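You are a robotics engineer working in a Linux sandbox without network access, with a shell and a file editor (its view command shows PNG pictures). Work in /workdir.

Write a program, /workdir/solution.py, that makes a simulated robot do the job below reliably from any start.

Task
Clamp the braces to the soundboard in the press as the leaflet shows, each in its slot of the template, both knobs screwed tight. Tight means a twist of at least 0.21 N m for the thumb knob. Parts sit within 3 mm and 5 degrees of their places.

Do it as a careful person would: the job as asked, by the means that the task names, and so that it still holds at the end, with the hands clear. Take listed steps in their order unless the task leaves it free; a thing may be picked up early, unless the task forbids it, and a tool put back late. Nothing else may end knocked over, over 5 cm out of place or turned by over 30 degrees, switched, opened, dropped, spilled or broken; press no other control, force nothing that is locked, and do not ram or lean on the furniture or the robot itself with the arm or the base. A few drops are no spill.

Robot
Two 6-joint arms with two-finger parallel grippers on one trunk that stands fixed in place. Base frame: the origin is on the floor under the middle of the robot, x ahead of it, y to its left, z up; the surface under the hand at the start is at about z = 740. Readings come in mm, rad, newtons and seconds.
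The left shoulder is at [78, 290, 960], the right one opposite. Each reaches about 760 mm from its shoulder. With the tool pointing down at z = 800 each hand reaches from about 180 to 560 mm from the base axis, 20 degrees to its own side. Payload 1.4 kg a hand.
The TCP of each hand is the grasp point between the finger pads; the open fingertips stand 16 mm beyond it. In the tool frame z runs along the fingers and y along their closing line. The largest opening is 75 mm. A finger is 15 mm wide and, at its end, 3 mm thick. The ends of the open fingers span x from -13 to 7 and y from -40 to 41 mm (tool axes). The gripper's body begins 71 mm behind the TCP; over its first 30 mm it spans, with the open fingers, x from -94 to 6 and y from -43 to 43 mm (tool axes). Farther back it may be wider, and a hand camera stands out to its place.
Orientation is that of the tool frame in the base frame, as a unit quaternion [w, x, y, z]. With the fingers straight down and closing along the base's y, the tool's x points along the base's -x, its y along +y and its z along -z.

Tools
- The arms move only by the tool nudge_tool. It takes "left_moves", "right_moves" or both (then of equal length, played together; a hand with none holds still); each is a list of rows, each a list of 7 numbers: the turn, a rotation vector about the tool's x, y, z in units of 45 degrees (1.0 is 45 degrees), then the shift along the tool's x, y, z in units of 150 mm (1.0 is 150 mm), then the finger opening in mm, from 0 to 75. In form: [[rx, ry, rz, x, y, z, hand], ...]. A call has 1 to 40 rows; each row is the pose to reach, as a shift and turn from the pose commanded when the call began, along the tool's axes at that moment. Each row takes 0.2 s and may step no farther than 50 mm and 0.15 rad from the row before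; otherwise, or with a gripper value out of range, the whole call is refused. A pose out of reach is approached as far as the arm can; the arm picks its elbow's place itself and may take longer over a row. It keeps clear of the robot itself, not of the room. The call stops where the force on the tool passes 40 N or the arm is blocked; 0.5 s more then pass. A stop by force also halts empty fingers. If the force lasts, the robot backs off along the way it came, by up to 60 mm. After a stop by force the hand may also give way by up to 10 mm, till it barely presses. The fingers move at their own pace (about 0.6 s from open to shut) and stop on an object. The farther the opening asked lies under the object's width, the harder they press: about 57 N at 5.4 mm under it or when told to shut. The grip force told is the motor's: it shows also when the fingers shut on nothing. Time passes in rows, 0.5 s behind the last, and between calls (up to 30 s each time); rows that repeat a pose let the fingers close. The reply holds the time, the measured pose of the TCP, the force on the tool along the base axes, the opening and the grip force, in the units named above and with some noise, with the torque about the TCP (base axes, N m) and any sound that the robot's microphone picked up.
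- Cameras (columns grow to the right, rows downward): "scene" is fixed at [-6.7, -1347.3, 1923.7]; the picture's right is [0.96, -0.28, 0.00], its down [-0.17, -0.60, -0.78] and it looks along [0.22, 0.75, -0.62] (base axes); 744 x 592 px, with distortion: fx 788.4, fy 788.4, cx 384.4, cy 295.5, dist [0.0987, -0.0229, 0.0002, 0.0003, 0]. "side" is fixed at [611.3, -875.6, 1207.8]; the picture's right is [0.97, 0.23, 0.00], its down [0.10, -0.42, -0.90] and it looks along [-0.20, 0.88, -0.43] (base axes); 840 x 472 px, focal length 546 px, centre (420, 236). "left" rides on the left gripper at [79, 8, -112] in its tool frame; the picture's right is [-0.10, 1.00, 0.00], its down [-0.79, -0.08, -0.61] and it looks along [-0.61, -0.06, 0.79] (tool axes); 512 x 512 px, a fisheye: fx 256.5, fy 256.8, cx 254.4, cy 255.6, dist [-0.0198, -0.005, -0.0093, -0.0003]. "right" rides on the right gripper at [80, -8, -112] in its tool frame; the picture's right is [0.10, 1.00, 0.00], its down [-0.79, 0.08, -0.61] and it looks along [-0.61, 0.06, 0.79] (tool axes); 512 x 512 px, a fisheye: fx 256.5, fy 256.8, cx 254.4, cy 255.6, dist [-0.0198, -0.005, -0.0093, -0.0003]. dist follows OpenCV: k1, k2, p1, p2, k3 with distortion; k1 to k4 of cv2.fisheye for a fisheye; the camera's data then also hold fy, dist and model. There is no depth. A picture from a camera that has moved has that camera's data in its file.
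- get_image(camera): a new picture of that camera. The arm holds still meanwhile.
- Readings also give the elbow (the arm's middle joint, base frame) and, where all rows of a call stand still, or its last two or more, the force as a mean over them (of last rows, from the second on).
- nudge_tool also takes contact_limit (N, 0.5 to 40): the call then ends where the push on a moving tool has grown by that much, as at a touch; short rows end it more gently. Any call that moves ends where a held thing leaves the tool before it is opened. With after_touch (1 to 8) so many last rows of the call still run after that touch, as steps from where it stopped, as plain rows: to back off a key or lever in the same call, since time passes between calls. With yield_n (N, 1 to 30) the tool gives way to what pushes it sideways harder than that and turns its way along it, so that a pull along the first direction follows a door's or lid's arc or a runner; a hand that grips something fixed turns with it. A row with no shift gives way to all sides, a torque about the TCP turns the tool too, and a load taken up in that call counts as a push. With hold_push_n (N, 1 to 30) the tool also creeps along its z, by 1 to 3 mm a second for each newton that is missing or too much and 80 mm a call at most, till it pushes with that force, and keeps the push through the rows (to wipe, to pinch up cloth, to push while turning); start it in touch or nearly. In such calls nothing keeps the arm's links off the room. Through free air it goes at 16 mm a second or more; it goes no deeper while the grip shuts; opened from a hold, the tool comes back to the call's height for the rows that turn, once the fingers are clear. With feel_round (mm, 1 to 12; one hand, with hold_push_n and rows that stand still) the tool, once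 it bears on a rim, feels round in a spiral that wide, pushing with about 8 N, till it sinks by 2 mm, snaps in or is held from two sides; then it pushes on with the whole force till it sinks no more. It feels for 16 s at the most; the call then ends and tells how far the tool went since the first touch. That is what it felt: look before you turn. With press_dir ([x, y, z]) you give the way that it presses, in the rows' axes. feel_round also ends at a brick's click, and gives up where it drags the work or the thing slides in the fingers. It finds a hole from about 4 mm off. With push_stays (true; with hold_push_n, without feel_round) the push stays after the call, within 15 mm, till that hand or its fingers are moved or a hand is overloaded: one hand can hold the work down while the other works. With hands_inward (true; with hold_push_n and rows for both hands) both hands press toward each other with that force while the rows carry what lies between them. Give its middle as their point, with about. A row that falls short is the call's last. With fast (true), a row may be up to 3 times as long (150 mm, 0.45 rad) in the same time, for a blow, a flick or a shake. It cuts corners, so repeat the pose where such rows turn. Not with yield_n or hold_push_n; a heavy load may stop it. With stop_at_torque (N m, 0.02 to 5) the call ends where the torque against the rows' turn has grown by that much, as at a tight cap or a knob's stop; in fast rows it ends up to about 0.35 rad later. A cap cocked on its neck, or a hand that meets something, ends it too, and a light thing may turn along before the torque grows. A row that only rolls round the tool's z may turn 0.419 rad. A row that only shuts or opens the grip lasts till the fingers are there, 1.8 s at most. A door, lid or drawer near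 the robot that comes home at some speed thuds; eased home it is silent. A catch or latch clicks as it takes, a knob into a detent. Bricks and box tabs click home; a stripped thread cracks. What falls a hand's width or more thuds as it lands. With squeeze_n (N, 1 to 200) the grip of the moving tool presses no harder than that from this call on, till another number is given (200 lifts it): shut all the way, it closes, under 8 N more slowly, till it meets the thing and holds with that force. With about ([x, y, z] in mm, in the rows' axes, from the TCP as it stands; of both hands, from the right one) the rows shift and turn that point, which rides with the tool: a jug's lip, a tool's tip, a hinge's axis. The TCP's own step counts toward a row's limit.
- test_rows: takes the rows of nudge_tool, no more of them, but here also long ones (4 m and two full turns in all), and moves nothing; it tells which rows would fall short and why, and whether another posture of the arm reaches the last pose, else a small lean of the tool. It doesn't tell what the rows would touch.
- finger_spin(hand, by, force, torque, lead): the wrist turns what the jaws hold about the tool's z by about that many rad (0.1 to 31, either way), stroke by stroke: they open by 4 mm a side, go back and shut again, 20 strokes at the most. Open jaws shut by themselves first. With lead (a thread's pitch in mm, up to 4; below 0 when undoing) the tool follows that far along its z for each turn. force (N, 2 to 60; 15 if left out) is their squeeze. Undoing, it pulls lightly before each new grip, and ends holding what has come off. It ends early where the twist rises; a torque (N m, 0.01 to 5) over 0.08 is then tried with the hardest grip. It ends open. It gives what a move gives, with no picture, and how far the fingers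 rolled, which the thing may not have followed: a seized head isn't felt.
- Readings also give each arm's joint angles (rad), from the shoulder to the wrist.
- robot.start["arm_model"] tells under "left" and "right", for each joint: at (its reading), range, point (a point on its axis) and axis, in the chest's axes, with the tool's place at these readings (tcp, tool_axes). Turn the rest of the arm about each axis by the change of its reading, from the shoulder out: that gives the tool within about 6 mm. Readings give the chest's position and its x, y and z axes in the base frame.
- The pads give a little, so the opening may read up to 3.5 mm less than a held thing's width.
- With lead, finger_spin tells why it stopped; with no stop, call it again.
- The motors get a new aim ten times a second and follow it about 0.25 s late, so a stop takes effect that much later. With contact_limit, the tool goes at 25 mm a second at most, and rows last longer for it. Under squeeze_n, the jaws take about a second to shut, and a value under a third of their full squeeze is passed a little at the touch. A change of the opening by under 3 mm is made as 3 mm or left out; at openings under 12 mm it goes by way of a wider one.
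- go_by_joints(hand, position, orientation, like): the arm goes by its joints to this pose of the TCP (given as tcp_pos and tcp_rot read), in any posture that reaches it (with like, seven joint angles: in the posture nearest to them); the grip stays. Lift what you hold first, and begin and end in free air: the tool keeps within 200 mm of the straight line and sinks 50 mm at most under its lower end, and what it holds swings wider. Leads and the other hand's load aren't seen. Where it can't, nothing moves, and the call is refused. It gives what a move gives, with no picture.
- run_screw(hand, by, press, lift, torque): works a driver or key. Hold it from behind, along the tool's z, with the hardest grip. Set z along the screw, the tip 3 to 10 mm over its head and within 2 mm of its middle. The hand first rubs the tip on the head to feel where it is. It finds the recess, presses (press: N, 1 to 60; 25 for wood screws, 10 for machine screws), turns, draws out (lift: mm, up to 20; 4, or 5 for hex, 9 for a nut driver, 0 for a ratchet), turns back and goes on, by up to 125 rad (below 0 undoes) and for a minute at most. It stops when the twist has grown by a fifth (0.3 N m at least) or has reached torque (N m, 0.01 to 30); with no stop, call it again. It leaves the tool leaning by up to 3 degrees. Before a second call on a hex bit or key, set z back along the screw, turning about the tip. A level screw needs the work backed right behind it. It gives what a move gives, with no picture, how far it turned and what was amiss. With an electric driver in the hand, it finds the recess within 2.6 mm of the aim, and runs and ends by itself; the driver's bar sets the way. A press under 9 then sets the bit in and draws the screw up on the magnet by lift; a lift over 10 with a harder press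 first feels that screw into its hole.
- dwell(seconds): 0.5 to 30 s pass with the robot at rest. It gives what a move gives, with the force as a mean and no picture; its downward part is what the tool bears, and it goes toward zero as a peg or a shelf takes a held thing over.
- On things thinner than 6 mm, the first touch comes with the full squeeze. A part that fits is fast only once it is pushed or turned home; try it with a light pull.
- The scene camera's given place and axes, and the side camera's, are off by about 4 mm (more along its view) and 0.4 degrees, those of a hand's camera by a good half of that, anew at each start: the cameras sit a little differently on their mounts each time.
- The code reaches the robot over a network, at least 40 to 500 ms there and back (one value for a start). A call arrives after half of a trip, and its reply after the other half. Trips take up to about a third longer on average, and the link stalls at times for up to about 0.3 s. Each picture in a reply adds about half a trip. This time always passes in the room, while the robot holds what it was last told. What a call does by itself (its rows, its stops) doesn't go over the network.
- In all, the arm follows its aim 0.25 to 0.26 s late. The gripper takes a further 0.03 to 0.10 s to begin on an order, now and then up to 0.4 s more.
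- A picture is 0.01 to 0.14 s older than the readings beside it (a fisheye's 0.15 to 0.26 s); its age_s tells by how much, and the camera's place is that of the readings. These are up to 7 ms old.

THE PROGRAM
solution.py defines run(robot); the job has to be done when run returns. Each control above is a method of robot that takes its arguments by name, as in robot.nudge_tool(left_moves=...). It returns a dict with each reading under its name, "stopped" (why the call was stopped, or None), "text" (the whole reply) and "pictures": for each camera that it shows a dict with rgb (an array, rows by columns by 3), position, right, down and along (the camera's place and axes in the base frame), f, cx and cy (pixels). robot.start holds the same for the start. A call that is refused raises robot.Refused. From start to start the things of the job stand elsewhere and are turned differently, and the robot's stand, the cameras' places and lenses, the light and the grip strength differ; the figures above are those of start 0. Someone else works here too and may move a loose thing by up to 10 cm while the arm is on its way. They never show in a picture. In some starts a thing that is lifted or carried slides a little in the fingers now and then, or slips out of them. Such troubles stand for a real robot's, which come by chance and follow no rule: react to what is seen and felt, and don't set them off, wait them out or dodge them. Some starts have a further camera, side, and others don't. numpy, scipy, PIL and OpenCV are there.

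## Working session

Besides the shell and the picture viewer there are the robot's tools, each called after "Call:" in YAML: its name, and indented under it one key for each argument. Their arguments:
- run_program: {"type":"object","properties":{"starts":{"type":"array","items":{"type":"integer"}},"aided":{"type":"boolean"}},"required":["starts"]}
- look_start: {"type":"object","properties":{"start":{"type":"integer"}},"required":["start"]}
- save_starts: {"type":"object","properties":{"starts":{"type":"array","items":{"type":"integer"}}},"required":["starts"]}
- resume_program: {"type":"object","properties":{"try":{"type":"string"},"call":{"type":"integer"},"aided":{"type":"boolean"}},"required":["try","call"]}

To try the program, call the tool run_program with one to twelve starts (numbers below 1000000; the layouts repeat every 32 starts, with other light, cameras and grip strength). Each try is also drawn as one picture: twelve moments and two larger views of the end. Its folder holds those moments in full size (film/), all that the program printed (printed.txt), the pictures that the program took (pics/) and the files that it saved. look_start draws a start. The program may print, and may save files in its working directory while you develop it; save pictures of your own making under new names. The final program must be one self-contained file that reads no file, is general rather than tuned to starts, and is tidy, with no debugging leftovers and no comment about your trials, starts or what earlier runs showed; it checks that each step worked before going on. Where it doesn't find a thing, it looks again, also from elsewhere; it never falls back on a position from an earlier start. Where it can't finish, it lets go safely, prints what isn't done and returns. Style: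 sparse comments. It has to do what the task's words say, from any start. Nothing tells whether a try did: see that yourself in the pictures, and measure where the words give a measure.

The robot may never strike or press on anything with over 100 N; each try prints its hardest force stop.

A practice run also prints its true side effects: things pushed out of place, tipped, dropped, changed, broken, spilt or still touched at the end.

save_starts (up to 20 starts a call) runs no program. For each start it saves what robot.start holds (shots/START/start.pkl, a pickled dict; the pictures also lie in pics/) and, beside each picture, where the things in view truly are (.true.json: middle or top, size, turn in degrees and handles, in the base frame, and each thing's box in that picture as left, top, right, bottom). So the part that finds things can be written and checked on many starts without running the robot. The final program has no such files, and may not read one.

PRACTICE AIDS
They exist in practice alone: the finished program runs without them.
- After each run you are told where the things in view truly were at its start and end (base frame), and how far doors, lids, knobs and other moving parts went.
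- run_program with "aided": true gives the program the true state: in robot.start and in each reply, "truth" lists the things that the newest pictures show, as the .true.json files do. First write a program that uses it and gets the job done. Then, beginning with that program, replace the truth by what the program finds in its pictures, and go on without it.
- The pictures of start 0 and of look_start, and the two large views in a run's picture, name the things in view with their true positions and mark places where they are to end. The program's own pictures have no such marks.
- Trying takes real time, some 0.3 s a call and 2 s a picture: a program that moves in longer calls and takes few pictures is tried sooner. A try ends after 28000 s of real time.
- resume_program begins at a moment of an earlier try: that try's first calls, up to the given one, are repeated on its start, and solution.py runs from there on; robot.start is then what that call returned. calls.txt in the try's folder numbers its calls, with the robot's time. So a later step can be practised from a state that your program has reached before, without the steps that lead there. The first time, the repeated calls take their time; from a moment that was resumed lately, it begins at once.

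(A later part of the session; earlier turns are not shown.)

```bash
cd /workdir && cat src/c_shapes.py src/d_arm.py
```

```text
# The gripper

MOUNT = {'left': twist([-0.4965, -0.5479, 1.6022, 79.5, 7.6, -112.1]), 'right': twist([-0.5336, -0.4842, 1.4160, 79.7, -7.8, -112.2])}
FINGER = np.array([[16, -3, 2.6], [6, -12, 4.5], [-12, -29, 8], [-36, -52, 18], [-45, -92, 22], [-71, -92, 25]])  # z, back edge, thickness


def box_points(low, high, step):
    axes = [np.linspace(a, b, max(2, round((b - a) / step) + 1)) for a, b in zip(low, high)]
    P = np.stack(np.meshgrid(*axes), -1).reshape(-1, 3)
    return P[(np.isclose(P, low) | np.isclose(P, high)).any(1)]


def finger_lumps(width):
    lumps = []
    for side in (1, -1):
        for a, b in zip(FINGER, FINGER[1:]):
            levels = np.linspace(a, b, 4)
            lumps.append(np.array([(x, side * (width / 2 + y), z) for z, back, thick in levels
                                   for x in np.linspace(back, 7, 4) for y in (0, thick)]))
    return lumps


BODY = [box_points((-94, -44, -101), (7, 44, -66), 15), box_points((-75, -30, -190), (-13, 30, -101), 30)]
CAMERA = box_points((66, -22, -138), (98, 22, -107), 15)


def finger_edges(width):
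    edges = []
    for side in (1, -1):
        def at(x, y, z):
            return x, side * (width / 2 + y), z
        for a, b, n, out in ((at(6.7, 3.5, 11.5), at(6.7, 7.1, -9), 10, (0, side, 0)), (at(6.7, 11.7, -21.5), at(6.7, 23, -48.5), 10, (0, side, 0)),
                             (at(6.7, .6, 15.2), at(6.7, 1.4, 15.2), 3, UP), (at(-18, 0, -1), at(-38, 1.55, -21.6), 8, (0, -side, 0))):
            edges.append(stroke(a, b, n, (.6, 0, -.8), out, (-.3, -.6, -.1)))
    return sum(edges[1:], edges[0])


def pointing(heading, tilt=0.0, lean=0.0):
    """Tool axes: fingers down with the camera behind, tipped ahead by tilt and to the left by lean."""
    return rz(heading) @ ry(-tilt) @ rx(lean) @ DOWN


# The things

def eared(a, b, r, tip, half, ear_r):
    """Outline of a plate with round corners and an ear at each end."""
    arc = circle(1, n=24)[:7]
    quarter = np.vstack([[tip - ear_r, half - ear_r] + ear_r * arc, [a, half], [a - r, b - r] + r * arc])
    upper = np.vstack([quarter, quarter[::-1] * [-1, 1]])
    return np.vstack([upper, -upper])


def guitar():
    radii = np.array([118.1, 118.8, 119.3, 118.7, 113.9, 102.7, 84.8, 67.5, 59.6, 55.9, 55.0, 56.1, 59.6, 66.2, 75.1, 86.4, 97.7,
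                      107.5, 115.4, 120.7, 122.7, 122.2, 120.5, 119.2, 118.6])
    radii = np.r_[radii, radii[-2::-1]]
    spline = CubicSpline(np.linspace(0, 240, len(radii)), radii, bc_type='periodic')
    return spline(np.arange(240))[:, None] * circle(1, n=240)


def tabbed(body, tip, half):
    upper = body[body[:, 1] > half + 1.5]
    upper = np.vstack([[tip, half], [upper[0, 0], half], upper, [upper[-1, 0], half], [-tip, half]])
    return np.vstack([upper, upper[::-1] * [1, -1]])


def slices(outline, z0, z1, step=12.0):
    """A plate cut into convex lumps."""
    p = np.vstack([resample(outline, 2.0)[0], outline])
    cuts = np.linspace(p[:, 0].min(), p[:, 0].max(), 2 + int(np.ptp(p[:, 0]) / step))
    strips = [p[(p[:, 0] >= a - 1) & (p[:, 0] <= b + 1)] for a, b in zip(cuts, cuts[1:])]
    return [np.vstack([lifted(s, z0), lifted(s, z1)]) for s in strips]


class Shape:
    """Edges to fit, lumps that hide what is behind, and boxes (x, y, half length, half width, top) to keep clear of."""

    def __init__(self, name, edges, lumps, boxes, outline, top, holes=(), weight=.1, squeeze=30):
        self.name, self.edges, self.lumps, self.boxes = name, edges, lumps, np.array(boxes, float)
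        self.outline, self.top, self.holes, self.weight, self.squeeze = outline, top, holes, weight, squeeze
        self.ends = np.outer([1, -1], [np.clip(outline[:, 0].max(), 20, STUD) if name != 'caul' else STUD, 0, 0])


STUD, STUD_TOP, THREAD_TOP, SHANK_TOP, CAUL_TOP = 131.0, 45.0, 35.5, 23.7, 28.0
TIGHT = .33  # N m beyond the wrist's friction, well over the .21 that is asked
WOOD, PALE = (1, -1, 0), (.7, -.3, 0)
SOUND_HOLE = circle(23, 46)
HOLES = np.array([(STUD, 0, 0), (-STUD, 0, 0)])
STUD_HOLES = [circle(4.4, STUD), circle(4.4, -STUD)]
SLOTS = {'cross brace': [flat(88, 0, 0, 90 * DEG), flat(10, 0, 0, 90 * DEG)],
         'fan brace': [flat(-45, -34, 0, 7 * DEG), flat(-45, 0), flat(-45, 34, 0, -7 * DEG)],
         'tail block': [flat(-100, 0, 0, 90 * DEG)]}
SIZES = {'cross brace': (88, 9, 16), 'fan brace': (68, 7, 16), 'tail block': (40, 16, 16)}


def press_shape():
    outline = rect(328, 184)
    edges = ring(rect(327.8, 183.4), -1.25, WOOD, Edges.OUTLINE, 4) + ring(rect(327, 182.7), -21.5, WOOD, Edges.OUTLINE, 4, -1.0)
    edges += ring(circle(23.2, 46), 0, (-.4, -.2, 0)) + ring(guitar(), 0, (.4, .3, 0), Edges.LINE)
    boxes = [(0, 0, 164, 92, 0)] + [(s * x, 0, a, b, top) for s in (1, -1) for x, a, b, top in ((STUD, 4, 4, STUD_TOP), (154, 7, 21, 18))]
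    return Shape('press', edges, slices(outline, -21, 0, 40), boxes, outline, 0, [SOUND_HOLE])


def board_shape():
    outline = tabbed(guitar(), 144, 14.1)
    edges = prism(outline, 0, 2, PALE) + ring(circle(22.9, 46.2)[::-1], 2, (.4, .2, 0), step=2.5)
    for hole in STUD_HOLES:
        edges += ring(hole[::-1], 2, (.5, 0, 0), step=1.5)
    return Shape('soundboard', edges, slices(outline, 0, 2), [(0, 0, 120, 85, 2), (0, 0, 144, 14, 2)], outline, 2, [SOUND_HOLE], .5, 25)


def template_shape():
    outline, bright = eared(112, 60, 12.3, 144, 15, 5), (1, -.7, -.2)
    holes = [SOUND_HOLE] + [rect(SIZES[name][0] + 1.4, SIZES[name][1] + 1.4, *S[:2, 3], yaw_of(S)) for name in SLOTS for S in SLOTS[name]]
    edges = ring(outline, 7, bright)
    for hole in holes + STUD_HOLES:
        edges += ring(hole[::-1], 7, bright, step=2.5)
    return Shape('template', edges, slices(outline, 0, 7), [(0, 0, 112, 60, 7), (0, 0, 144, 15, 7)], outline, 7, holes, 1.8, 40)


def caul_shape():
    handle, haze = rect(171, 21.8), (.8, -.5, .6)
    edges = prism(eared(117.3, 50, 12.2, 160.4, 17, 5), 2.2, 8.8, haze) + moulded(handle, [(0, 12.2), (0, 30.2), (2, 32.2)], (1, -.5, -.5), 2)
    for hole in STUD_HOLES:
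        edges += ring(hole[::-1], 9, haze, step=1.5)
    boxes = [(0, 0, 117, 50, 10), (0, 0, 160, 17, 10), (0, 0, 86, 11, 34)]
    return Shape('caul', edges, slices(handle, 10, 34, 30), boxes, handle, 30, weight=3.0, squeeze=55)


def block_shape(name, a, b, h):
    outline = rect(a, b)
    return Shape(name, block(a, b, 0, h, (1, -.55, -.1), 1.5), [np.vstack([lifted(outline, 0), lifted(outline, h)])], [(0, 0, a / 2, b / 2, h)], outline, h)


def knob_shape():
    outline = circle(15.7, n=12)
    edges = moulded(circle(14.95), [(0, 5.9), (0, 15.3), (1.5, 17)], (.4, -1, .3), 1.5) + ring(circle(4.1)[::-1], 17, (.3, .3, .3), step=1.0)
    return Shape('knob', edges, [np.vstack([lifted(outline, 0), lifted(outline, 17)])], [(0, 0, 14, 14, 17)], outline, 17)


def rest_shape():
    outline = rect(164, 80, -15)
    return Shape('rest', None, slices(outline, 0, 24, 60), [(59, 0, 8, 40, 24), (-89, 0, 8, 40, 24), (-15, 0, 70, 15, 10)], outline, 24)


PRESS, BOARD, TEMPLATE, CAUL, KNOB, REST = press_shape(), board_shape(), template_shape(), caul_shape(), knob_shape(), rest_shape()
UPRIGHT = {name: block_shape(name, a, b, h) for name, (a, b, h) in SIZES.items()}
LYING = {name: block_shape(name, a, h, b) for name, (a, b, h) in SIZES.items() if b < h}
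SMALL = [KNOB, *UPRIGHT.values(), *LYING.values()]


# The arms

class Model:
    """Where a hand truly is: the read chain with a displaced base, joint offsets, sag, gains and a camera mount."""
    DOUBT = np.r_[np.array([1, 1, 2]) * DEG, 8, 8, 8, np.array([2.5] * 5 + [1, 1, 4, 4] + [.2] * 6 + [.2] * 3) * DEG, .7, .7, .7]
    PLAY = np.array([.13, .04, .04, .06, .13, .13]) * DEG

    def __init__(self, hand):
        self.hand, self.mount = hand, MOUNT[hand]
        self.par, self.cov = np.zeros(len(self.DOUBT)), np.diag(self.DOUBT ** 2)

    def load(self, q):
        """Gravity's torque on each joint, roughly."""
        T, p, axes = chain(self.hand, q)
        centres = np.array([(p[1] + p[2]) / 2, (p[2] + p[3]) / 2, p[3], p[4] + 40 * T[:3, 2]])
        masses = np.array([[1.2, 1, .4, 1], [0, 1, .4, 1], [0, 0, 0, 1], [0, 0, 0, 1]]) / 1000
        arms = centres[None] - p[1:5, None]
        return np.r_[0, ((axes[1:5, 1:2] * arms[..., 0] - axes[1:5, 0:1] * arms[..., 1]) * masses).sum(1), 0]

    def terms(self, q):
        return np.c_[np.eye(6)[:, 1:], np.diag(self.load(q))[:, 1:5], np.diag(q - [0, .8, 1.3, .7, 1.57, 0])]

    def base(self):
        return shift(*SHOULDER[self.hand]) @ twist(self.par[:6]) @ shift(*-SHOULDER[self.hand])

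    def chain(self, q):
        T, p, axes = chain(self.hand, q + self.terms(q) @ self.par[6:-6])
        base = self.base()
        return base @ T, screws(apply(base, p), axes @ base[:3, :3].T)

    def tool(self, q):
        return self.chain(q)[0]

    def eye(self):
        return self.mount @ twist(self.par[-6:])

    def camera(self, q):
        """The camera's pose, its derivatives by the parameters, and its scatter from play, as twists in the room."""
        T, S = self.chain(q)
        T = T @ self.eye()
        J = np.c_[adjoint(shift(*SHOULDER[self.hand])), S @ self.terms(q), adjoint(T)]
        return T, J, (S * self.PLAY ** 2) @ S.T + carried(spread(.04, .2), T)

    def solve(self, T):
        """The joint readings at which the tool is at T, or as near as the arm gets."""
        q = np.clip(joints(self.hand, T)[0], Q_MIN, Q_MAX)
        for _ in range(3):
            q = np.clip(joints(self.hand, T @ inv(self.tool(q)) @ chain(self.hand, q)[0])[0], Q_MIN, Q_MAX)
        return q


def calibrate(models, views, press):
    """Fits both arms' models and the press's place to views (hand, joints, fit, z); those with a z only tell level and height."""
    n = len(Model.DOUBT)
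    prior = np.diag(np.r_[Model.DOUBT, Model.DOUBT, .3, 100, 100] ** -2.0)
    for _ in range(3):
        H, g = prior.copy(), -prior @ np.r_[models['left'].par, models['right'].par, 0, 0, 0]
        for hand, q, fit, z in views:
            T, J, scatter = models[hand].camera(q)
            seen = T @ fit.C
            X = press if z is None else flat(*seen[:2, 3], z, yaw_of(seen))
            A = adjoint(inv(X))
            cov = A @ scatter @ A.T + np.linalg.inv(fit.info + np.linalg.inv(spread(20, 200)))
            if z is not None:
                cov += spread(np.array([.15, .15, 60]), [500, 500, .6])
            D = np.zeros((6, 2 * n + 3))
            D[:, (0 if hand == 'left' else n):][:, :n] = A @ J
            D[2:5, -3:] = -np.eye(3) * (z is None)
            r, W = untwist(inv(X) @ seen), np.linalg.inv(cov)
            predicted = cov + A @ J @ models[hand].cov @ J.T @ A.T
            W /= max(1, r @ np.linalg.solve(predicted, r) / 20)
            H += D.T @ W @ D
            g -= D.T @ W @ r
        cov = np.linalg.inv(H)
        x = cov @ g
        for hand, at in (('left', 0), ('right', n)):
            models[hand].par += x[at:at + n]
        press = press @ flat(x[-2], x[-1], 0, x[-3])
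    cov = np.linalg.inv(H[:-3, :-3])
    models['left'].cov, models['right'].cov = cov[:n, :n], cov[n:, n:]
    return press


class Arm:
    """Moves one arm by its joints and leads each of them past its friction."""
    SCATTER = np.array([.1, .16, .26, .2, .13, .13]) * DEG
    FRICTION, LOAD_FRICTION, SAG = np.array([[.49, .47, .69, .57, .76, .64], [0, .97, 0, 3.9, 5, 0], [0, .22, .22, .9, 5.5, 0]]) * DEG
    GIVE = np.array([0, .56, .85, 4.5, 4.6, 4.5]) * DEG / 1000
    SUBSETS = [np.array(s, bool) for s in itertools.product((0, 1), repeat=6)]

    def __init__(self, robot, hand):
        self.robot, self.hand, self.model = robot, hand, Model(hand)
        self.drag, self.bias = np.zeros(6), np.zeros(6)
        self.opening, self.held, self.fingers = 75.0, None, []
        self.note(robot.start)
        self.aim = self.q.copy()

    def note(self, reply):
        q = np.array(reply[self.hand + '_joint angles'], float)[[0, 1, 3, 4, 5, 6]]
        T, points, axes = chain(self.hand, q)
        J = np.cross(axes, T[:3, 3] - points).T
        miss = reply[self.hand + '_tcp_pos'] - T[:3, 3]
        self.q = q + np.linalg.solve(J.T @ J + np.eye(6) * 300 ** 2, J.T @ miss)
        self.width = float(reply[self.hand + '_width'])
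        self.force, self.torque = np.array(reply[self.hand + '_force']), np.array(reply[self.hand + '_ft_torque'])

    def tool(self):
        return self.model.tool(self.q)

    def holds(self):
        return bool(self.held) and self.width > self.held.grasp.span - 5

    def twist_about(self, point):
        """The torque on the tool about the vertical through a point."""
        return self.torque[2] + np.cross(self.tool()[:3, 3] - point, self.force)[2] / 1000

    def anchor(self):
        """Sets the commanded pose to the present one; only in free air."""
        q = np.clip(self.q, Q_MIN, Q_MAX)
        T = chain(self.hand, q)[0]
        x, y, z, w = Rotation.from_matrix(T[:3, :3]).as_quat().tolist()
        self.note(self.robot.go_by_joints(hand=self.hand, position=T[:3, 3].tolist(), orientation=[w, x, y, z], like=np.insert(q, 2, 0).tolist()))
        self.aim = q

    def send(self, aims, pace=1.0, **options):
        """Plays joint aims, with rows in between where a step would be too long."""
        path, last = [], self.aim
        for aim in np.clip(aims, Q_MIN, Q_MAX):
            poses = [chain(self.hand, q)[0] for q in np.linspace(last, aim, 5)]
            steps = np.array([untwist(inv(a) @ b) for a, b in zip(poses, poses[1:])])
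            n = 4 * max(np.linalg.norm(steps[:, :3], axis=1).max() / .135, np.linalg.norm(steps[:, 3:], axis=1).max() / 44) / pace
            path += list(np.linspace(last, aim, int(n) + 2)[1:])
            last = aim
        while path:
            back, rows = inv(chain(self.hand, self.aim)[0]), []
            for q in path[:40]:
                x = untwist(back @ chain(self.hand, q)[0])
                if np.linalg.norm(x[:3]) > 2.9:
                    break
                rows.append([*(x[:3] / (45 * DEG)).tolist(), *(x[3:] / 150).tolist(), float(self.opening)])
            reply = self.robot.nudge_tool(**{self.hand + '_moves': rows}, **options)
            self.note(reply)
            self.aim, path = path[len(rows) - 1], path[len(rows):]
            if reply['stopped'] or 'out of reach' in reply['text']:
                self.aim = self.q.copy()
                raise Trouble(f"the {self.hand} arm was stopped: {reply['stopped'] or 'out of reach'}")

    def led(self, q, way=0):
        """The aim that drags the joints to q while they move the given way, or rests them there."""
        load = self.model.load(q)
        aim = q + way * (self.FRICTION + self.LOAD_FRICTION * np.abs(load) + self.drag) - self.SAG * load + self.bias
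        if self.held:
            T, points, axes = chain(self.hand, q)
            aim += self.GIVE * self.held.shape.weight * np.cross(axes, (T @ self.held.X)[:3, 3] - points)[:, 2]
        return aim

    def leading(self, path):
        """Aims for joint waypoints, with the friction taken up beforehand."""
        aims, last = [], self.q
        for q in path:
            way = np.sign(q - last) * (np.abs(q - last) > .02 * DEG)
            aims += [self.led(last + (q - last) * .02, way), self.led(q, way)]
            last = q
        return aims, way

    def follow(self, path, pace=1.0, learn=True):
        start, (aims, way) = self.q, self.leading(path)
        self.send(aims + [aims[-1], self.led(path[-1])], pace)
        if learn:
            stuck = np.abs(self.q - start) < .3 * np.abs(path[-1] - start)
            miss = np.clip(path[-1] - self.q + .15 * DEG * way * stuck, -.5 * DEG, .5 * DEG)
            self.drag = np.clip(self.drag + .12 * miss * way, -.25 * DEG, .6 * DEG)
            self.bias = np.clip(self.bias + .18 * miss * np.abs(way), -DEG, DEG)

    def relax(self):
        """Stops pushing on whatever is in the way."""
        self.send([self.led(self.q)] * 2)

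    def line(self, T, step=25.0):
        start = self.tool()
        turn, move = rvec(T[:3, :3] @ start[:3, :3].T), T[:3, 3] - start[:3, 3]
        n = 1 + int(max(np.linalg.norm(move) / step, np.linalg.norm(turn) / .2))
        return [self.model.solve(pose(rot(turn * k / n) @ start[:3, :3], start[:3, 3] + move * k / n)) for k in range(1, n + 1)]

    def rise(self, height, pace=.25):
        self.follow(self.line(shift(z=height) @ self.tool()), pace)

    def dipped(self, q, depth):
        """The joint angles that put the tool lower by the shoulder alone."""
        T, S = self.model.chain(q)
        return q - np.eye(6)[1] * depth / (adjoint(shift(*-T[:3, 3])) @ S)[5, 1]

    def motion(self, points):
        """Where points of the tool's frame are, how they move with the joints, and how the tool turns."""
        T, S = self.model.chain(self.q)
        P = apply(T, points)
        return P, np.stack([S[3:] + np.cross(S[:3].T, p).T for p in P]), S[:3]

    def mend(self, measure, within, tries):
        """Creeps, by the joints that do it best, till the error is small; measure gives it with its derivative."""
        for k in range(tries):
            error, J = measure()
            if np.linalg.norm(error) < within * (1 + .6 * k / tries):
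                break
            options = []
            for use in self.SUBSETS[1:]:
                step = np.zeros(6)
                step[use] = np.linalg.solve(J[:, use].T @ J[:, use] + np.eye(use.sum()) * 60, J[:, use].T @ error)
                step = np.clip(self.q + step, Q_MIN, Q_MAX) - self.q
                options.append((np.sum((error - J @ step) ** 2) + .6 * np.sum((J[:, use] * self.SCATTER[use]) ** 2), step))
            self.follow([self.q + min(options, key=lambda o: o[0])[1]], .3)

    def settle(self, goal, within=1.0, weights=(.4, .4, .5, 1, 1, .8), tries=4):
        """Brings the fingertips to their place; the weights are per degree and per mm."""
        tip, W = np.array([[0, 0, 12.0]]), np.asarray(weights) / [DEG, DEG, DEG, 1, 1, 1]

        def measure():
            P, J, turn = self.motion(tip)
            return W * np.r_[rvec(goal[:3, :3] @ self.tool()[:3, :3].T), (apply(goal, tip) - P)[0]], W[:, None] * np.vstack([turn, J[0]])

        self.mend(measure, within, tries)

    def grip(self, opening, **options):
        self.opening = float(np.clip(opening, 0, 75))
        self.send([self.led(self.q)] * 2, **options)

    def look(self):
        """A picture from this hand's camera, with the gripper masked."""
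        pic = Picture(self.robot.get_image(camera=self.hand)['pictures'][self.hand])
        pic.q, pic.hand = self.q.copy(), self.hand
        if self.width > 70 and len(self.fingers) < 7:
            self.learn_mount(pic)
        self.place_camera(pic)
        return pic.without(pic.shadow(finger_lumps(self.width) + BODY, inv(self.model.mount), 2))

    def place_camera(self, pic):
        pic.T, J, scatter = self.model.camera(pic.q)
        pic.cov = J @ self.model.cov @ J.T + scatter

    def learn_mount(self, pic):
        mount = MOUNT[self.hand]
        fit = Fit(pic, finger_edges(self.width), inv(mount), carried(spread(.2, 1.7), mount))
        if fit.share > .7:
            self.fingers.append(untwist(mount @ fit.C))
            self.model.mount = inv(twist(np.median(self.fingers, 0))) @ mount
```

```bash
cd /workdir && cat src/e_find.py src/f_bench.py
```

```text
# Finding things

def table_green(pic):
    img = pic.img[pic.free > 0]
    green = img[(img[:, 1] > 1.12 * img[:, 0]) & (img[:, 1] > 1.05 * img[:, 2])]
    return np.median(green, 0) if len(green) > 300 else np.array([55.0, 85.0, 60.0])


def ramp(value, middle, half):
    return np.clip((value - middle) / half, -1, 1)


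def orange(img, green):
    return ramp((img[..., 0] - img[..., 1]) / (img[..., 0] + img[..., 1] + 30), .24, .06)


def wooden(img, green):
    return np.minimum(ramp((img[..., 0] - img[..., 1]) / green[1], .12, .12), -orange(img, green))


def stencil(shape, yaw, cell):
    """Weights that like the shape's colour within its outline and dislike it around and in its holes."""
    half = int((np.linalg.norm(shape.outline, axis=1).max() + 16) / cell)

    def filled(polys):
        mask = np.zeros((2 * half + 1,) * 2, np.uint8)
        cv2.fillPoly(mask, [np.round((p @ rz(yaw)[:2, :2].T / cell + half) * 8).astype(np.int32) for p in polys], 1, shift=3)
        return mask

    body, holes = filled([shape.outline]), filled(shape.holes)
    around = cv2.dilate(body, np.ones((7, 7), np.uint8)) - body
    return sum(k * m.astype(np.float32) / max(1, m.sum()) for k, m in ((.5, body - holes), (-.35, around), (-.15, holes)))


def guesses(pic, shape, z, cue, count=4, cell=4.0):
    """The most likely level poses of a large thing that stands at height z."""
    xs, ys = np.arange(100, 900, cell), np.arange(-760, 760, cell)
    img, seen = pic.ortho(shift(z=z + shape.top), xs, ys)
    votes = (cue(img, table_green(pic)) * seen).astype(np.float32)
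    found = []
    for yaw in np.arange(0, 360, 6) * DEG:
        _, score, _, (i, j) = cv2.minMaxLoc(cv2.filter2D(votes, -1, stencil(shape, yaw, cell), borderType=cv2.BORDER_CONSTANT))
        found.append((score, flat(xs[i], ys[j], z, yaw)))
    best = []
    for score, X in sorted(found, key=lambda f: -f[0]):
        if score > .3 and all(apart(X, B) > 25 or abs(yaw_of(inv(B) @ X)) > 20 * DEG for B in best):
            best.append(X)
    return best[:count]


def fit_at(pic, edges, X, doubt):
    """Fits edges near the pose X in the room; the fit's X is the pose as this arm's model sees it."""
    fit = Fit(pic, edges, inv(pic.T) @ X, doubt + carried(pic.cov, inv(X)))
    fit.X = pic.T @ fit.C
    return fit


def on_table(move, turn, height=.3):
    return spread(np.array([.1, .1, turn]), np.array([move, move, height]))


def levelled(X, z):
    return flat(X[0, 3], X[1, 3], z, yaw_of(X))


def search(pic, shape, z, cue):
    fits = [fit_at(pic, shape.edges, X, on_table(5, 3)) for X in guesses(pic, shape, z, cue)]
    fits = [f for f in fits if f.share > .55 and f.good > .25 * len(shape.edges.P) / 2]
    return max(fits, key=lambda f: f.good * f.share, default=None)


# Redness and blueness of the things, as logarithms against the mat's colour.
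PALETTE = {'mat': [(0, 0), (.06, -.08)], 'knob': [(.24, .17)], 'holder': [(.45, .12), (.56, .04)], 'template': [(1.15, -.9)],
           'cross brace': [(.38, -.12), (.46, -.27)], 'fan brace': [(.62, -.23), (.69, -.38), (.78, -.6)],
           'tail block': [(.8, -.05), (.92, -.18), (1.02, -.35)]}


def stuff(pic):
    """For each name in the palette, the pixels that have its colour."""
    img = np.log((cv2.GaussianBlur(pic.img, (0, 0), .9) + 4) / (table_green(pic) + 4)).astype(np.float32)
    red, blue = img[..., 0] - img[..., 1], img[..., 2] - img[..., 1]
    gaps = np.array([np.min([(red - r) ** 2 + (blue - b) ** 2 for r, b in hues], 0) for hues in PALETTE.values()])
    nearest = gaps.argmin(0)
    masks = {name: (nearest == k).astype(np.uint8) for k, name in enumerate(PALETTE)}
    masks['knob'] &= img[..., 1] < 0
    return masks


def moments(pic, mask, z):
    """Level pose, length and width of a patch that is taken to lie at height z."""
    P = pic.on_plane(cv2.findNonZero(mask), z)[:, :2]
    spreads, axes = np.linalg.eigh(np.cov(P.T))
    return flat(*P.mean(0), z, np.arctan2(axes[1, 1], axes[0, 1])), *np.sqrt(12 * np.abs(spreads[::-1]))


def patches(pic, mask):
    mask = cv2.morphologyEx(cv2.morphologyEx(mask, cv2.MORPH_OPEN, np.ones((3, 3))), cv2.MORPH_CLOSE, np.ones((5, 5)))
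    count, labels, stats, _ = cv2.connectedComponentsWithStats(mask & pic.free, connectivity=4)
    return [(labels == k).astype(np.uint8) for k in range(1, count) if 50 < stats[k, 4] < 20000]


def judged(pic, masks, shape, fit):
    """Gives a fit its merit: how well the shape's colour fills its silhouette and ends there, and how its top's edges agree."""
    body = pic.shadow(shape.lumps, fit.C)
    inner, rim, outer = (op(body, np.ones((k, k))) & pic.free for op, k in ((cv2.erode, 3), (cv2.dilate, 5), (cv2.dilate, 11)))
    fit.shape, fit.merit, around = shape, 0.0, outer - rim
    if fit.good >= 15 and inner.sum() > 20:
        filled, spilt = ((masks[shape.name] & part).sum() / inner.sum() for part in (inner, around))
        top = fit.hits[shape.edges.P[fit.seen, 2] > shape.top - .1]
        fit.merit = (.55 * filled + .35 * top.sum() / max(1, len(top)) + .1 * fit.share - 1.5 * spilt) * (.35 + .65 * (body & pic.free).sum() / body.sum())
        ground = masks['mat'] if shape is KNOB else masks['mat'] | masks['holder']
        fit.merit *= min(1, .3 + (ground & around).sum() / max(1, around.sum()))
    return fit


def fit_patch(pic, masks, shape, patch):
    """Fits a small part, on the mat or in the holder, to a patch of its colour."""
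    around = cv2.dilate(patch, np.ones((9, 9)))
    in_holder = shape.name in SIZES and (around & masks['holder']).sum() > 1.5 * (around & masks['mat']).sum()
    z, doubt = (TABLE + 4, 1.2) if in_holder else (TABLE, .4)
    goal = moments(pic, patch, z + shape.top / 2)[0]
    X = levelled(goal, z)
    for _ in range(3):
        body = pic.shadow(shape.lumps, inv(pic.T) @ X) & pic.free
        if body.sum() > 20:
            now = moments(pic, body, z + shape.top / 2)[0]
            turn = (yaw_of(goal) - yaw_of(now) + np.pi / 2) % np.pi - np.pi / 2
            X = shift(*goal[:3, 3] - now[:3, 3]) @ X @ flat(yaw=turn * (shape is not KNOB))
    return judged(pic, masks, shape, fit_at(pic, shape.edges, X, on_table(1.5, 2, doubt)))


def find_small(pic, masks):
    fits = []
    for name in [KNOB.name, *SIZES]:
        for patch in patches(pic, masks[name]):
            X, length, width = moments(pic, patch, TABLE + 10)
            if X[0, 3] > 170 and np.linalg.norm(pic.T[:3, 3] - X[:3, 3]) < 480 and width < 55:
                fits += [fit_patch(pic, masks, s, patch) for s in SMALL if s.name == name and .45 < length / np.ptp(s.outline[:, 0]) < 1.9]
    kept = []
    for fit in sorted(fits, key=lambda f: -f.merit):
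        if fit.merit > .55 and all(apart(fit.X, k.X) > 14 for k in kept):
            kept.append(fit)
    return kept


# The bench

class Thing:
    def __init__(self, shape, X, trust=1.0):
        self.shape, self.X, self.origin, self.trust = shape, X, X, trust

    def boxes(self):
        B = self.shape.boxes
        centres = apply(self.X, np.c_[B[:, :2], B[:, 4]])
        return np.c_[centres[:, :2], np.full(len(B), yaw_of(self.X)), B[:, 2:4], centres[:, 2]]


MAP_X, MAP_Y = np.arange(200, 800, 4.0), np.arange(-700, 700, 4.0)
PLINTH = np.array([[0, 0, 0, 180, 400, 890]])


def clearance(points, boxes, floor=TABLE):
    """The least distance of points from the floor and from upright boxes (x, y, yaw, half length, half width, top)."""
    d = points[:, None, :2] - boxes[:, :2]
    c, s = np.cos(boxes[:, 2]), np.sin(boxes[:, 2])
    outside = np.stack([np.abs(d[..., 0] * c + d[..., 1] * s) - boxes[:, 3], np.abs(d[..., 1] * c - d[..., 0] * s) - boxes[:, 4], points[:, 2:] - boxes[:, 5]])
    gap = np.linalg.norm(np.maximum(outside, 0), axis=0) + np.minimum(outside.max(0), 0)
    return min(gap.min(initial=1e3), points[:, 2].min() - floor)


def hand_points(opening):
    return np.vstack(finger_lumps(opening) + BODY + [CAMERA])


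def bearing(hand, point):
    return np.arctan2(point[1] - SHOULDER[hand][1], point[0] - SHOULDER[hand][0])


class Bench:
    """What is known of the table, and how the arms get about and look at it."""

    def __init__(self, robot):
        self.arms = {hand: Arm(robot, hand) for hand in SIDE}
        self.things, self.stack, self.views, self.press, self.busy = [], [], [], None, None
        self.models = [arm.model for arm in self.arms.values()]
        self.mat = np.zeros((len(MAP_Y), len(MAP_X)), bool)

    def boxes(self, but=()):
        return np.vstack([PLINTH] + [t.boxes() for t in self.things if t not in but])

    def arm(self, hand):
        """The arm that is to work now; the other one makes room."""
        if self.busy not in (None, hand):
            self.park(self.arms[self.busy])
        self.busy = hand
        return self.arms[hand]

    def park(self, arm):
        side = SIDE[arm.hand]
        self.travel(arm, arm.model.solve(pose(pointing(side * 45 * DEG), (270, side * 510, 940))))

    def travel(self, arm, q, pace=1.0):
        """Goes to joint angles by a way that is high enough."""
        points = hand_points(arm.opening)
        if arm.held:
            points = np.vstack([points, apply(arm.held.X, np.vstack(arm.held.shape.lumps)[::3])])
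        boxes, floor = self.boxes(), TABLE + (35 if self.press else 80)

        def above(q, lift):
            return arm.model.solve(shift(z=lift) @ arm.model.tool(q)) if lift else q

        def room(q):
            return clearance(apply(arm.model.tool(q), points), boxes, floor)

        ends = [next((above(end, lift) for lift in range(0, 160, 10) if room(above(end, lift)) > 22), end) for end in (arm.q, q)]
        for lift in range(0, 150, 20):
            a, b = above(ends[0], lift), above(ends[1], lift)
            if min(room(between) for between in np.linspace(a, b, 3 + int(np.abs(a - b).max() / .08))) > 18:
                break
        path, last = [], arm.q
        for q in (ends[0], a, b, ends[1], q):
            if np.abs(q - last).max() > 1e-4:
                way = np.sign(q - last) * (np.abs(q - last) > .5 * DEG)
                path.append(arm.led(q, way))
                last = q
        arm.send(path + path[-1:] * 2 + [arm.led(last)], pace)

    def view(self, arm, point, far=330.0, tilt=0.0, turn=0.0, lean=0.0):
        """Takes a picture of a point from that far off; angles in degrees from the arm's own direction."""
        heading = bearing(arm.hand, point)
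        x, y = self.press.X[:2, 3] if self.press else (485, 0)
        shunned = np.vstack([PLINTH, [x + 290, y, 0, 110, 340, TABLE + 265]])  # the leaflet stands behind the press
        for angle in np.arange(tilt, 50, 5):
            R = pointing(heading, angle * DEG, lean * DEG) @ rz(-turn * DEG)
            T = pose(R, point - R @ (MOUNT[arm.hand][:3, 3] + far * np.array([-.17, 0, .985])))
            q, spare = joints(arm.hand, T)
            if spare > 10 and q[3] < Q_MAX[3] and clearance(apply(T, hand_points(75)), shunned) > 25:
                break
        self.travel(arm, arm.model.solve(T))
        return arm.look()

    def learn(self, pic, fit, z=None):
        self.views.append((pic.hand, pic.q, fit, z))
        self.press.X = calibrate({hand: arm.model for hand, arm in self.arms.items()}, self.views, self.press.X)
        self.arms[pic.hand].place_camera(pic)
        fit.X = pic.T @ fit.C

    def find(self, arm, shape, z, cue, places):
        for place in places:
            pic = self.view(arm, np.array([*place, z]), 350, 10)
            fit = search(pic, shape, z, cue)
            if fit:
                return pic, fit
        raise Trouble(f'the {shape.name} is not to be seen')

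    def find_press(self):
        """Finds the press, and calibrates both arms on views of it."""
        for arm in self.arms.values():
            arm.anchor()
            self.park(arm)
        for hand, side in SIDE.items():
            arm = self.arm(hand)
            places = [(x, y * side) for y in (30, 200, -130) for x in (520, 400, 620)]
            pic, fit = self.find(arm, PRESS, TABLE + 24, wooden, ([self.press.X[:2, 3]] if self.press else []) + places)
            if not self.press:
                self.press = Thing(PRESS, levelled(fit.X, TABLE + 24))
                self.things.append(self.press)
            self.learn(pic, fit)
            for far, tilt, turn, lean, y in ((270, 5, -65, 0, 0), (240, 25, -25, 18, -30), (250, 0, 0, 0, 80), (240, 30, 30, -18, 0), (270, 5, 65, 0, 30)):
                pic = self.view(arm, self.press.X[:3, 3] + [0, y * side, 0], far, tilt, turn, lean)
                fit = fit_at(pic, PRESS.edges, self.press.X, on_table(1, .3))
                if fit.share > .7 and fit.good > 150:
                    self.learn(pic, fit)

    def uncovered(self, pic, things, grow=2):
        arm = self.arms[pic.hand]
        for thing in things:
            C = inv(arm.model.eye()) @ thing.X if thing is arm.held else inv(pic.T) @ thing.X
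            pic = pic.without(pic.shadow(thing.shape.lumps, C, grow))
        return pic

    def loose(self, name=None):
        return [t for t in self.things if t.shape in SMALL and t not in self.stack and name in (None, t.shape.name)]

    def scan(self, arm, point, far=290.0, tilt=0.0, turn=0.0):
        """Looks at a place for free mat and for small parts; gives those that it sees."""
        pic = self.view(arm, np.array([*point[:2], TABLE + 8]), far, tilt, turn)
        masks = stuff(pic)
        self.mat |= pic.without(1 - masks['mat']).ortho(shift(z=TABLE), MAP_X, MAP_Y)[1]
        pic = self.uncovered(pic, [t for t in self.things if t not in self.loose()], 3)
        found = []
        for fit in find_small(pic, masks):
            thing = Thing(fit.shape, fit.X, fit.merit - np.linalg.norm(fit.C[:3, 3]) / 2500)
            rivals = [t for t in self.loose() if apart(t.X, thing.X) < 22]
            if all(t.trust < thing.trust for t in rivals):
                self.things = [t for t in self.things if t not in rivals] + [thing]
                found.append(thing)
        return found

    def spots(self, thing):
        """Poses on the free mat where a small part could be put down."""
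        room = cv2.distanceTransform(self.mat.astype(np.uint8), cv2.DIST_L2, 5) * 4
        half, boxes, spots = np.ptp(thing.shape.outline[:, 0]) / 2, self.boxes([thing]), []
        for x, y in itertools.product(MAP_X[15:110:8], MAP_Y[25:-25:8]):
            for yaw in np.arange(0, 360 if half > 17 else 60, 20) * DEG:
                P = apply(flat(x, y, TABLE + 5, yaw), np.linspace((-half, 0, 0), (half, 0, 0), 5))
                if room[((P[:, 1] - MAP_Y[0]) / 4).astype(int), ((P[:, 0] - MAP_X[0]) / 4).astype(int)].min() > 26 and clearance(P, boxes, 0) > 26:
                    spots.append(flat(x, y, TABLE, yaw))
        return spots
```

```bash
cd /workdir && cat src/g_plan.py
```

```text
# Grasps

class Grasp:
    """A tool pose G in a thing's frame, with the fingertips over a point and down to the height low."""

    def __init__(self, point, low, heading, tilt, span, slack, cost=0.0):
        R = pointing(heading, tilt * DEG)
        p = np.array([*point, 0.0]) - R @ [2, 0, 14]
        p[2] = low - min((R @ [x, 0, 16])[2] for x in (-3, 7))
        self.G, self.span, self.opening, self.tilt = pose(R, p), span, min(75.0, span + slack), tilt
        self.low, self.proud = low, max(0.0, .8 - low)
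        self.cost = cost + (tilt / (38 if tilt > 0 else 18)) ** 2


def pinches(point, closing, span, low, slack, cost=0.0, tilts=range(-20, 51, 5)):
    return [Grasp(point, low, closing + way * 90 * DEG, tilt, span, slack, cost) for way in (1, -1) for tilt in tilts]


def board_grasps():
    """From the sound hole to the outline, where the two edges are near enough to parallel."""
    centre, grasps = SOUND_HOLE.mean(0), []
    out = resample(guitar(), .5)[0] - centre
    for angle, cost in ((20, .3), (30, .2), (40, 0), (50, .3), (100, .1), (105, .1)):
        far = np.linalg.norm(out[np.abs(np.arctan2(out[:, 1], out[:, 0]) - angle * DEG).argmin()])
        for a in (angle * DEG, -angle * DEG):
            grasps += pinches(centre + rz(a)[:2, 0] * (far + 22.9) / 2, a, far - 22.9, -6.5, 9, cost)
    return grasps


def template_grasps():
    grasps = pinches((76, 0), 0, 14, .8, 7, 1.2)
    for side in (1, -1):
        grasps += pinches((46, side * 41.5), 90 * DEG, 37, .8, 14, .2)
        grasps += [g for x in (-25, -45, -62) for g in pinches((x, side * 32), 90 * DEG, 55.8, -2, 7, .5)]
        grasps += pinches((102.5, side * 25), 0, 19, -2, 7, 1.2)
    return grasps


def wood_grasps(shape):
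    length, width = np.ptp(shape.outline, axis=0)
    low = 8.5 if shape.top > 10 else 1.5
    grasps = [g for x in np.linspace(-1, 1, 5) * (length / 2 - 14) for g in pinches((x, 0), 90 * DEG, width, low, 14, (x / 30) ** 2)]
    grasps += pinches((0, 0), 0, length, low, 14, 1.0 if length > 50 else .2) if length < 70 else []
    for grasp in grasps:
        grasp.cost += (grasp.tilt / 42) ** 4
    return grasps


BOARD.grasps, TEMPLATE.grasps = board_grasps(), template_grasps()
CAUL.grasps = [g for x in (-70, -45, -20, 0, 20, 45, 70) for g in pinches((x, 0), 90 * DEG, 22, 14, 20, (x / 35) ** 2)]
KNOB.grasps = [g for a in range(0, 180, 15) for g in pinches((0, 0), a * DEG, 30, 6, 18)]
for wood in [*UPRIGHT.values(), *LYING.values()]:
    wood.grasps = wood_grasps(wood)


def strain(model, T):
    """How awkward tool poses (any leading axes) are for an arm; infinite where it cannot take them."""
    q, spare = joints(model.hand, inv(model.base()) @ T)
    q = q - model.terms(np.array([0, .9, 1.0, .8, 1.57, 0])) @ model.par[6:-6]
    room = np.delete(np.minimum(q - Q_MIN, Q_MAX - q), 2, -1).min(-1) / DEG
    cost = (38 / (np.maximum(spare, 0) + 10)) ** 2 + (7 / (np.maximum(room, 0) + 2)) ** 2
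    return np.where((spare > 3) & (room > 2) & (q[..., 2] < 2.8), cost, np.inf)


def hand_clear(T, opening, boxes):
    fingers, bulk = apply(T, np.vstack(finger_lumps(opening))), apply(T, np.vstack(BODY + [CAMERA]))
    return clearance(fingers, boxes) > .4 and clearance(bulk, boxes) > 6


class Move:
    """One hand takes a thing by a grasp and puts it down at a pose."""

    def __init__(self, cost, hand, grasp, to):
        self.cost, self.hand, self.grasp, self.to = cost, hand, grasp, to


def efforts(models, grasps, poses, rise):
    """The strain of coming down by rise, by arm, pose of the thing and grasp."""
    T = np.array(poses)[:, None] @ np.array([g.G for g in grasps])
    return np.array([np.maximum(strain(model, T), strain(model, shift(z=rise) @ T)) for model in models])


def best_move(models, grasps, X, targets, boxes, rise=25.0, care=.5):
    """The easiest way to bring a thing from X to one of the targets; None if there is none."""
    costs = care * (efforts(models, grasps, targets, rise) + [g.cost for g in grasps]) + .5 * efforts(models, grasps, [X], 25)
    clear = {}
    for index in np.argsort(costs, axis=None)[:600]:
        m, t, g = np.unravel_index(index, costs.shape)
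        grasp = grasps[g]
        if not np.isfinite(costs[m, t, g]):
            break
        if g not in clear:
            clear[g] = hand_clear(X @ grasp.G, grasp.opening, boxes)
        if clear[g] and hand_clear(shift(z=grasp.proud) @ targets[t] @ grasp.G, min(grasp.opening, grasp.span + 7), boxes):
            return Move(costs[m, t, g], models[m].hand, grasp, targets[t])
    return None


def best_detour(models, grasps, X, spots, targets, boxes, rise):
    """The first of two moves that lead to a target by way of one of the spots, with the cost of both."""
    own, stay = np.array([g.cost for g in grasps]), efforts(models, grasps, spots, 25)
    first = .5 * (own + stay + efforts(models, grasps, [X], 25)).min((0, 2))
    second = (own + .5 * stay + efforts(models, grasps, targets, rise).min(1, keepdims=True)).min((0, 2))
    moves = []
    for s in np.argsort(first + np.minimum(second, 50))[:10]:
        there = best_move(models, grasps, X, [spots[s]], boxes)
        on = there and best_move(models, grasps, spots[s], targets, boxes, rise, 1.0)
        if there:
            there.cost += on.cost if on else 50
            moves.append(there)
    return min(moves, key=lambda m: m.cost, default=None)


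def best_sweep(models, seat, boxes):
    """The hand, the grasp and the two end headings of the handiest stroke that turns a knob on this seat."""
    options = []
    for model, tilt in itertools.product(models, range(10, 51, 5)):
        grasp = Grasp((0, 0), 4.5, 0, tilt, 30, 14)
        headings = bearing(model.hand, seat) + np.arange(-90, 91, 10) * DEG
        T = np.array([flat(*seat, heading) @ grasp.G for heading in headings])
        costs = np.maximum(strain(model, T), strain(model, shift(z=20) @ T))
        costs[[not (np.isfinite(c) and hand_clear(shift(z=-2) @ t, grasp.opening, boxes)) for c, t in zip(costs, T)]] = np.inf
        for a, b in itertools.combinations(range(len(headings)), 2):
            options.append((costs[a:b + 1].max() / 2 + 30 / (b - a) + (tilt / 38) ** 2, model.hand, grasp, headings[b], headings[a]))
    cost, *sweep = min(options, key=lambda o: o[0])
    if not np.isfinite(cost):
        raise Trouble('the knob cannot be reached')
    return sweep
```

```bash
cd /workdir && cat src/h_hands.py
```

```text
# Taking and putting

class Hands(Bench):
    """Takes things up and puts them down. A held thing's X is its pose in the tool's frame."""

    def sight(self, arm, thing):
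        higher = [t for t in self.things if t is not thing and t.X[2, 3] + t.shape.top > thing.X[2, 3] + thing.shape.top - 1]
        fit = fit_at(self.uncovered(arm.look(), higher), thing.shape.edges, thing.X, on_table(1.5, 1, .6))
        if fit.share < .45 or fit.good < 20:
            raise Trouble(f'the {thing.shape.name} is not where it was')
        thing.X = fit.X

    def take(self, arm, thing, grasp, lift=25):
        small = thing.shape in SMALL
        arm.opening = min(75.0, grasp.opening + 25 * small)
        self.travel(arm, arm.model.solve(shift(z=30 + small * max(10, grasp.tilt)) @ thing.X @ grasp.G))
        self.sight(arm, thing)
        goal = thing.X @ grasp.G
        over = shift(z=thing.shape.top - grasp.low + 4) @ goal
        arm.opening = grasp.opening
        arm.follow(arm.line(over), .4)
        arm.settle(over, 1.0, (.4, .4, .5, 1, 1, .3))
        arm.follow(arm.line(goal), .25)
        arm.settle(goal, 1.1, tries=3)
        held = inv(arm.tool()) @ thing.X
        arm.grip(0, squeeze_n=thing.shape.squeeze)
        if not -4.5 < arm.width - grasp.span < 3:
            arm.grip(grasp.opening)
            raise Trouble(f'the fingers missed the {thing.shape.name}')
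        self.things.remove(thing)
        miss = untwist(held @ grasp.G @ shift(z=12)) - [0, 0, 0, 0, 0, 12]
        arm.held, thing.grasp = thing, grasp
        thing.X = thing.usual = shift(z=12) @ twist(miss * [0, 1, 0, 1, 0, 1]) @ shift(z=-12) @ inv(grasp.G)
        if lift:
            arm.rise(lift, .3)
        self.feel(arm, arm.look(), spread(np.array([.8, .7, .8]), .5) if small else spread(2, 1.5))
        thing.usual = thing.X

    def feel(self, arm, pic, doubt):
        """Finds how the held thing sits in the fingers; it is taken to sit as usual unless it has clearly shifted."""
        thing, eye = arm.held, arm.model.eye()
        if not arm.holds():
            raise Trouble(f'the {thing.shape.name} slipped out of the fingers')
        edges = thing.shape.edges.coloured((0, 0, 0))
        fit = Fit(pic, edges, inv(eye) @ thing.usual, carried(doubt, inv(thing.usual)))
        if fit.share < .75:
            wide = Fit(pic, edges, inv(eye) @ thing.usual, carried(spread(np.array([1, 5, 1]), np.array([2.5, .5, 2.5])), inv(thing.usual)))
            if wide.share > fit.share + .15:
                fit, thing.usual = wide, eye @ wide.C
        thing.X = eye @ fit.C
        if thing.shape not in SMALL:
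            thing.usual = thing.X

    def put(self, arm, X):
        goal = X @ inv(arm.held.X)
        self.travel(arm, arm.model.solve(shift(z=14) @ goal))
        arm.settle(shift(z=7) @ goal, 1.2)
        arm.follow(arm.line(shift(z=-1) @ goal), .2, False)
        self.let_go(arm, X, 10)

    def let_go(self, arm, X, slack):
        arm.relax()
        thing, arm.held = arm.held, None
        thing.X = X
        self.things.append(thing)
        arm.grip(min(thing.grasp.opening, thing.grasp.span + slack))
        arm.rise(25)

    def misfit(self, arm, entry, keys, hover):
        """How far two key points of the held thing would miss their entry when dipped by the shoulder, with the derivative."""
        P, J, turn = arm.motion(apply(arm.held.X, keys))
        error = apply(entry, keys) - P
        arc = J[:, :2, 1] / J[:, 2:, 1]
        along, across = entry[:2, 0], entry[:2, 1]
        roll = rvec(entry[:3, :3] @ (arm.tool() @ arm.held.X)[:3, :3].T) @ entry[:3, 0]
        table = np.concatenate([(error + UP * hover)[..., None], J], 2)
        side = np.concatenate([error[:, :2, None], J[:, :2]], 2) - arc[..., None] * np.concatenate([error[:, 2:, None], J[:, 2:]], 2)
        rows = np.vstack([along @ side.mean(0), across @ side, .2 * table[:, 2].mean(0), .15 * (table[0, 2] - table[1, 2]), .12 / DEG * np.r_[roll, entry[:3, 0] @ turn]])
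        rows[3:, 0] -= np.clip(rows[3:, 0], -.2, .2)
        return rows[:, 0], rows[:, 1:]

    def base_in(self, pic, base, cover=()):
        """The pose of the press, or of a plate on it, as this picture has it."""
        higher = [t for t in self.stack if t.X[2, 3] + t.shape.top > base.X[2, 3] + base.shape.top + 1]
        fit = fit_at(self.uncovered(pic, [*cover, *higher]), base.shape.edges, base.X, on_table(.5, .2))
        if fit.share < .4:
            raise Trouble(f'the {base.shape.name} is not where it was')
        return fit.X

    def over(self, arm, base, doubt=.7):
        """Looks at the held thing and the thing under it; gives the latter's pose."""
        small = arm.held.shape in SMALL
        pic = self.uncovered(arm.look(), [t for t in self.stack if small and t.shape in SMALL])
        self.feel(arm, pic, spread(doubt, doubt) * (.15 if small else 1))
        return self.base_in(pic, base, [arm.held])

    def heights(self, arm, level, keys):
        return apply(inv(level) @ arm.tool() @ arm.held.X, keys)[:, 2]

    def align(self, arm, base, mouth, keys):
        """Hovers so that a dip takes the held thing's key points to mouth, in the base's frame; gives the base's pose."""
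        for look in range(4):
            seen = self.over(arm, base)
            if look == 3 or np.linalg.norm(self.misfit(arm, seen @ mouth, keys, 4)[0]) < .75:
                return seen
            arm.mend(lambda: self.misfit(arm, seen @ mouth, keys, 4), .45, 7)

    def onto_studs(self, arm, turn):
        mouth = shift(z=STUD_TOP) @ turn
        self.travel(arm, arm.model.solve(self.press.X @ shift(z=9) @ mouth @ inv(arm.held.X)))
        for trial in [(0, 0), (0, 0), (.5, 0), (0, .5), (-.5, 0), (0, -.5), (0, 0), (.7, .7), (-.7, -.7), (.7, -.7), (-.7, .7)]:
            press = self.align(arm, self.press, mouth @ shift(*trial), HOLES)
            arm.follow([arm.dipped(arm.q, self.heights(arm, press @ mouth, HOLES).mean() + 7)], .2, False)
            press = self.over(arm, self.press, 1.5)
            heights = self.heights(arm, press @ mouth, HOLES)
            if heights.max() < -1.7:
                return press
            arm.follow([arm.dipped(arm.q, heights.min() - 4.5)], .2, False)
        raise Trouble(f'the {arm.held.shape.name} does not go onto the studs')

    def slide_down(self, arm, turn, press, z):
        """Lowers a plate along the studs, working it to and fro where their shanks begin."""
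        def way(*stops):
            return [arm.model.solve(press @ shift(*stop) @ inv(arm.held.X)) for stop in stops]

        press = press @ turn
        arm.follow(arm.line(press @ shift(z=SHANK_TOP - 4.5) @ inv(arm.held.X), 8), .2, False)
        for angle in (0, 0, .5, -.5, 0, 1, -1, 0, 1.5, 0):
            press = self.over(arm, self.press, 1.5) @ turn
            holes = apply(inv(press) @ arm.tool() @ arm.held.X, HOLES)
            caught = self.heights(arm, press, HOLES) > SHANK_TOP - 2.2
            if not caught.any():
                break
            swing = -6.5 * rz(angle)[:2, :2] @ unit((holes - HOLES)[caught, :2].mean(0) + 1e-3)
            arm.follow(way(*[(*(swing * s), SHANK_TOP - 2 - k / 3) for k, s in enumerate((0, .5, 1, 0, -.5, -1, 0, .5, 1, 0))]), .2, False)
        if z < SHANK_TOP - 8:
            arm.follow(arm.line(press @ shift(z=z) @ inv(arm.held.X), 8), .2, False)

    def rub(self, arm, seat, offsets, enough):
        """Strokes the held thing to these offsets from its seat, bearing down lightly, till it is low enough."""
        for offset in offsets:
            now = inv(seat) @ arm.tool() @ arm.held.X
            if now[2, 3] < enough:
                return True
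            stops = np.linspace(np.r_[now[:2, 3], now[2, 3] - 2], np.r_[offset, now[2, 3] - 4], 5)
            arm.follow([arm.model.solve(seat @ shift(*stop) @ inv(arm.held.X)) for stop in stops], .2, False)
        return (inv(seat) @ arm.tool() @ arm.held.X)[2, 3] < enough

    def insert(self, arm, base, place, depth):
        """Works the held small part down by depth to its place in the base's frame."""
        thing = arm.held
        mouth, aside = shift(z=depth) @ place, unit(thing.grasp.G[:2, 1])
        ahead = aside[::-1] * [1, -1]
        self.travel(arm, arm.model.solve(base.X @ shift(z=9) @ mouth @ inv(thing.X)))
        for trial in (0, 0, .8, -.8, 0, 1.5, -1.5):
            seat = self.align(arm, base, mouth @ shift(*aside * trial), thing.shape.ends) @ place
            arm.follow([arm.dipped(arm.q, self.heights(arm, seat, thing.shape.ends).mean() - depth + 5)], .2, False)
            if self.rub(arm, seat, np.outer([4, -4, 6, -6], ahead) + aside * trial, 4.8):
                self.rub(arm, seat, [4 * (a * ahead + b * aside) for a, b in ((0, 1), (0, -1), (1, 0), (-1, 0), (1, 1), (-1, -1), (0, 0))], -.7)
                if self.heights(arm, self.over(arm, base, 1.5) @ place, thing.shape.ends).max() < 5:
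                    return
            arm.follow(arm.line(seat @ shift(z=depth + 5) @ inv(thing.X)), .2, False)
        raise Trouble(f'the {thing.shape.name} does not go in')

    def proud(self, arm, thing, base, place, levels):
        """How far the ends of a thing that has been let go stand above its place; it may have stuck at one of the levels."""
        arm.grip(75)
        pic = arm.look()
        seat = self.base_in(pic, base, [thing]) @ place
        pic = self.uncovered(pic, [t for t in self.stack if t is not thing and t.shape in SMALL and thing.shape in SMALL])
        half, fits = thing.shape.ends[0, 0], []
        for a, b in itertools.product(levels, repeat=2):
            X = seat @ pose(ry((b - a) / 2 / half), (0, 0, (a + b) / 2))
            fits.append(Fit(pic, thing.shape.edges.coloured((0, 0, 0)), inv(pic.T) @ X, spread(np.array([1, 1 / half / DEG, .3]), np.array([.4, .4, 1.2]))))
        fit = max(fits, key=lambda f: f.good * f.share)
        if fit.share < .45:
            raise Trouble(f'the {thing.shape.name} is not at its place')
        thing.X = pic.T @ fit.C
        return apply(inv(seat) @ thing.X, thing.shape.ends)[:, 2]

    def turn_knob(self, arm, seat, grasp, start, end, step, idle):
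        """One stroke of the hand about a stud; gives the highest twist. idle collects the twists of a knob that runs freely."""
        def arc(a, b):
            return [arm.model.solve(flat(*seat, h) @ grasp.G) for h in np.linspace(a, b, 2 + int(abs(b - a) / (14.5 * DEG)))[1:]]

        heading, most = start, 0.0
        while heading > end + 1e-3 and most < TIGHT:
            goal = max(end, heading - (step if most < .1 else 4 * DEG))
            aims = arm.leading(arc(heading, goal))[0]
            arm.send(aims[:1] + aims[1::2] + aims[-1:] * 3)
            heading, reading = goal, arm.twist_about(seat)
            most = max(most, reading - np.median(idle))
            if most < .1:
                idle.append(reading)
        arm.relax()
        arm.grip(grasp.opening)
        if most < TIGHT:
            aims = arm.leading(arc(heading, start))[0]
            arm.send(aims[:1] + aims[1::2] + aims[-1:])
        return most
```

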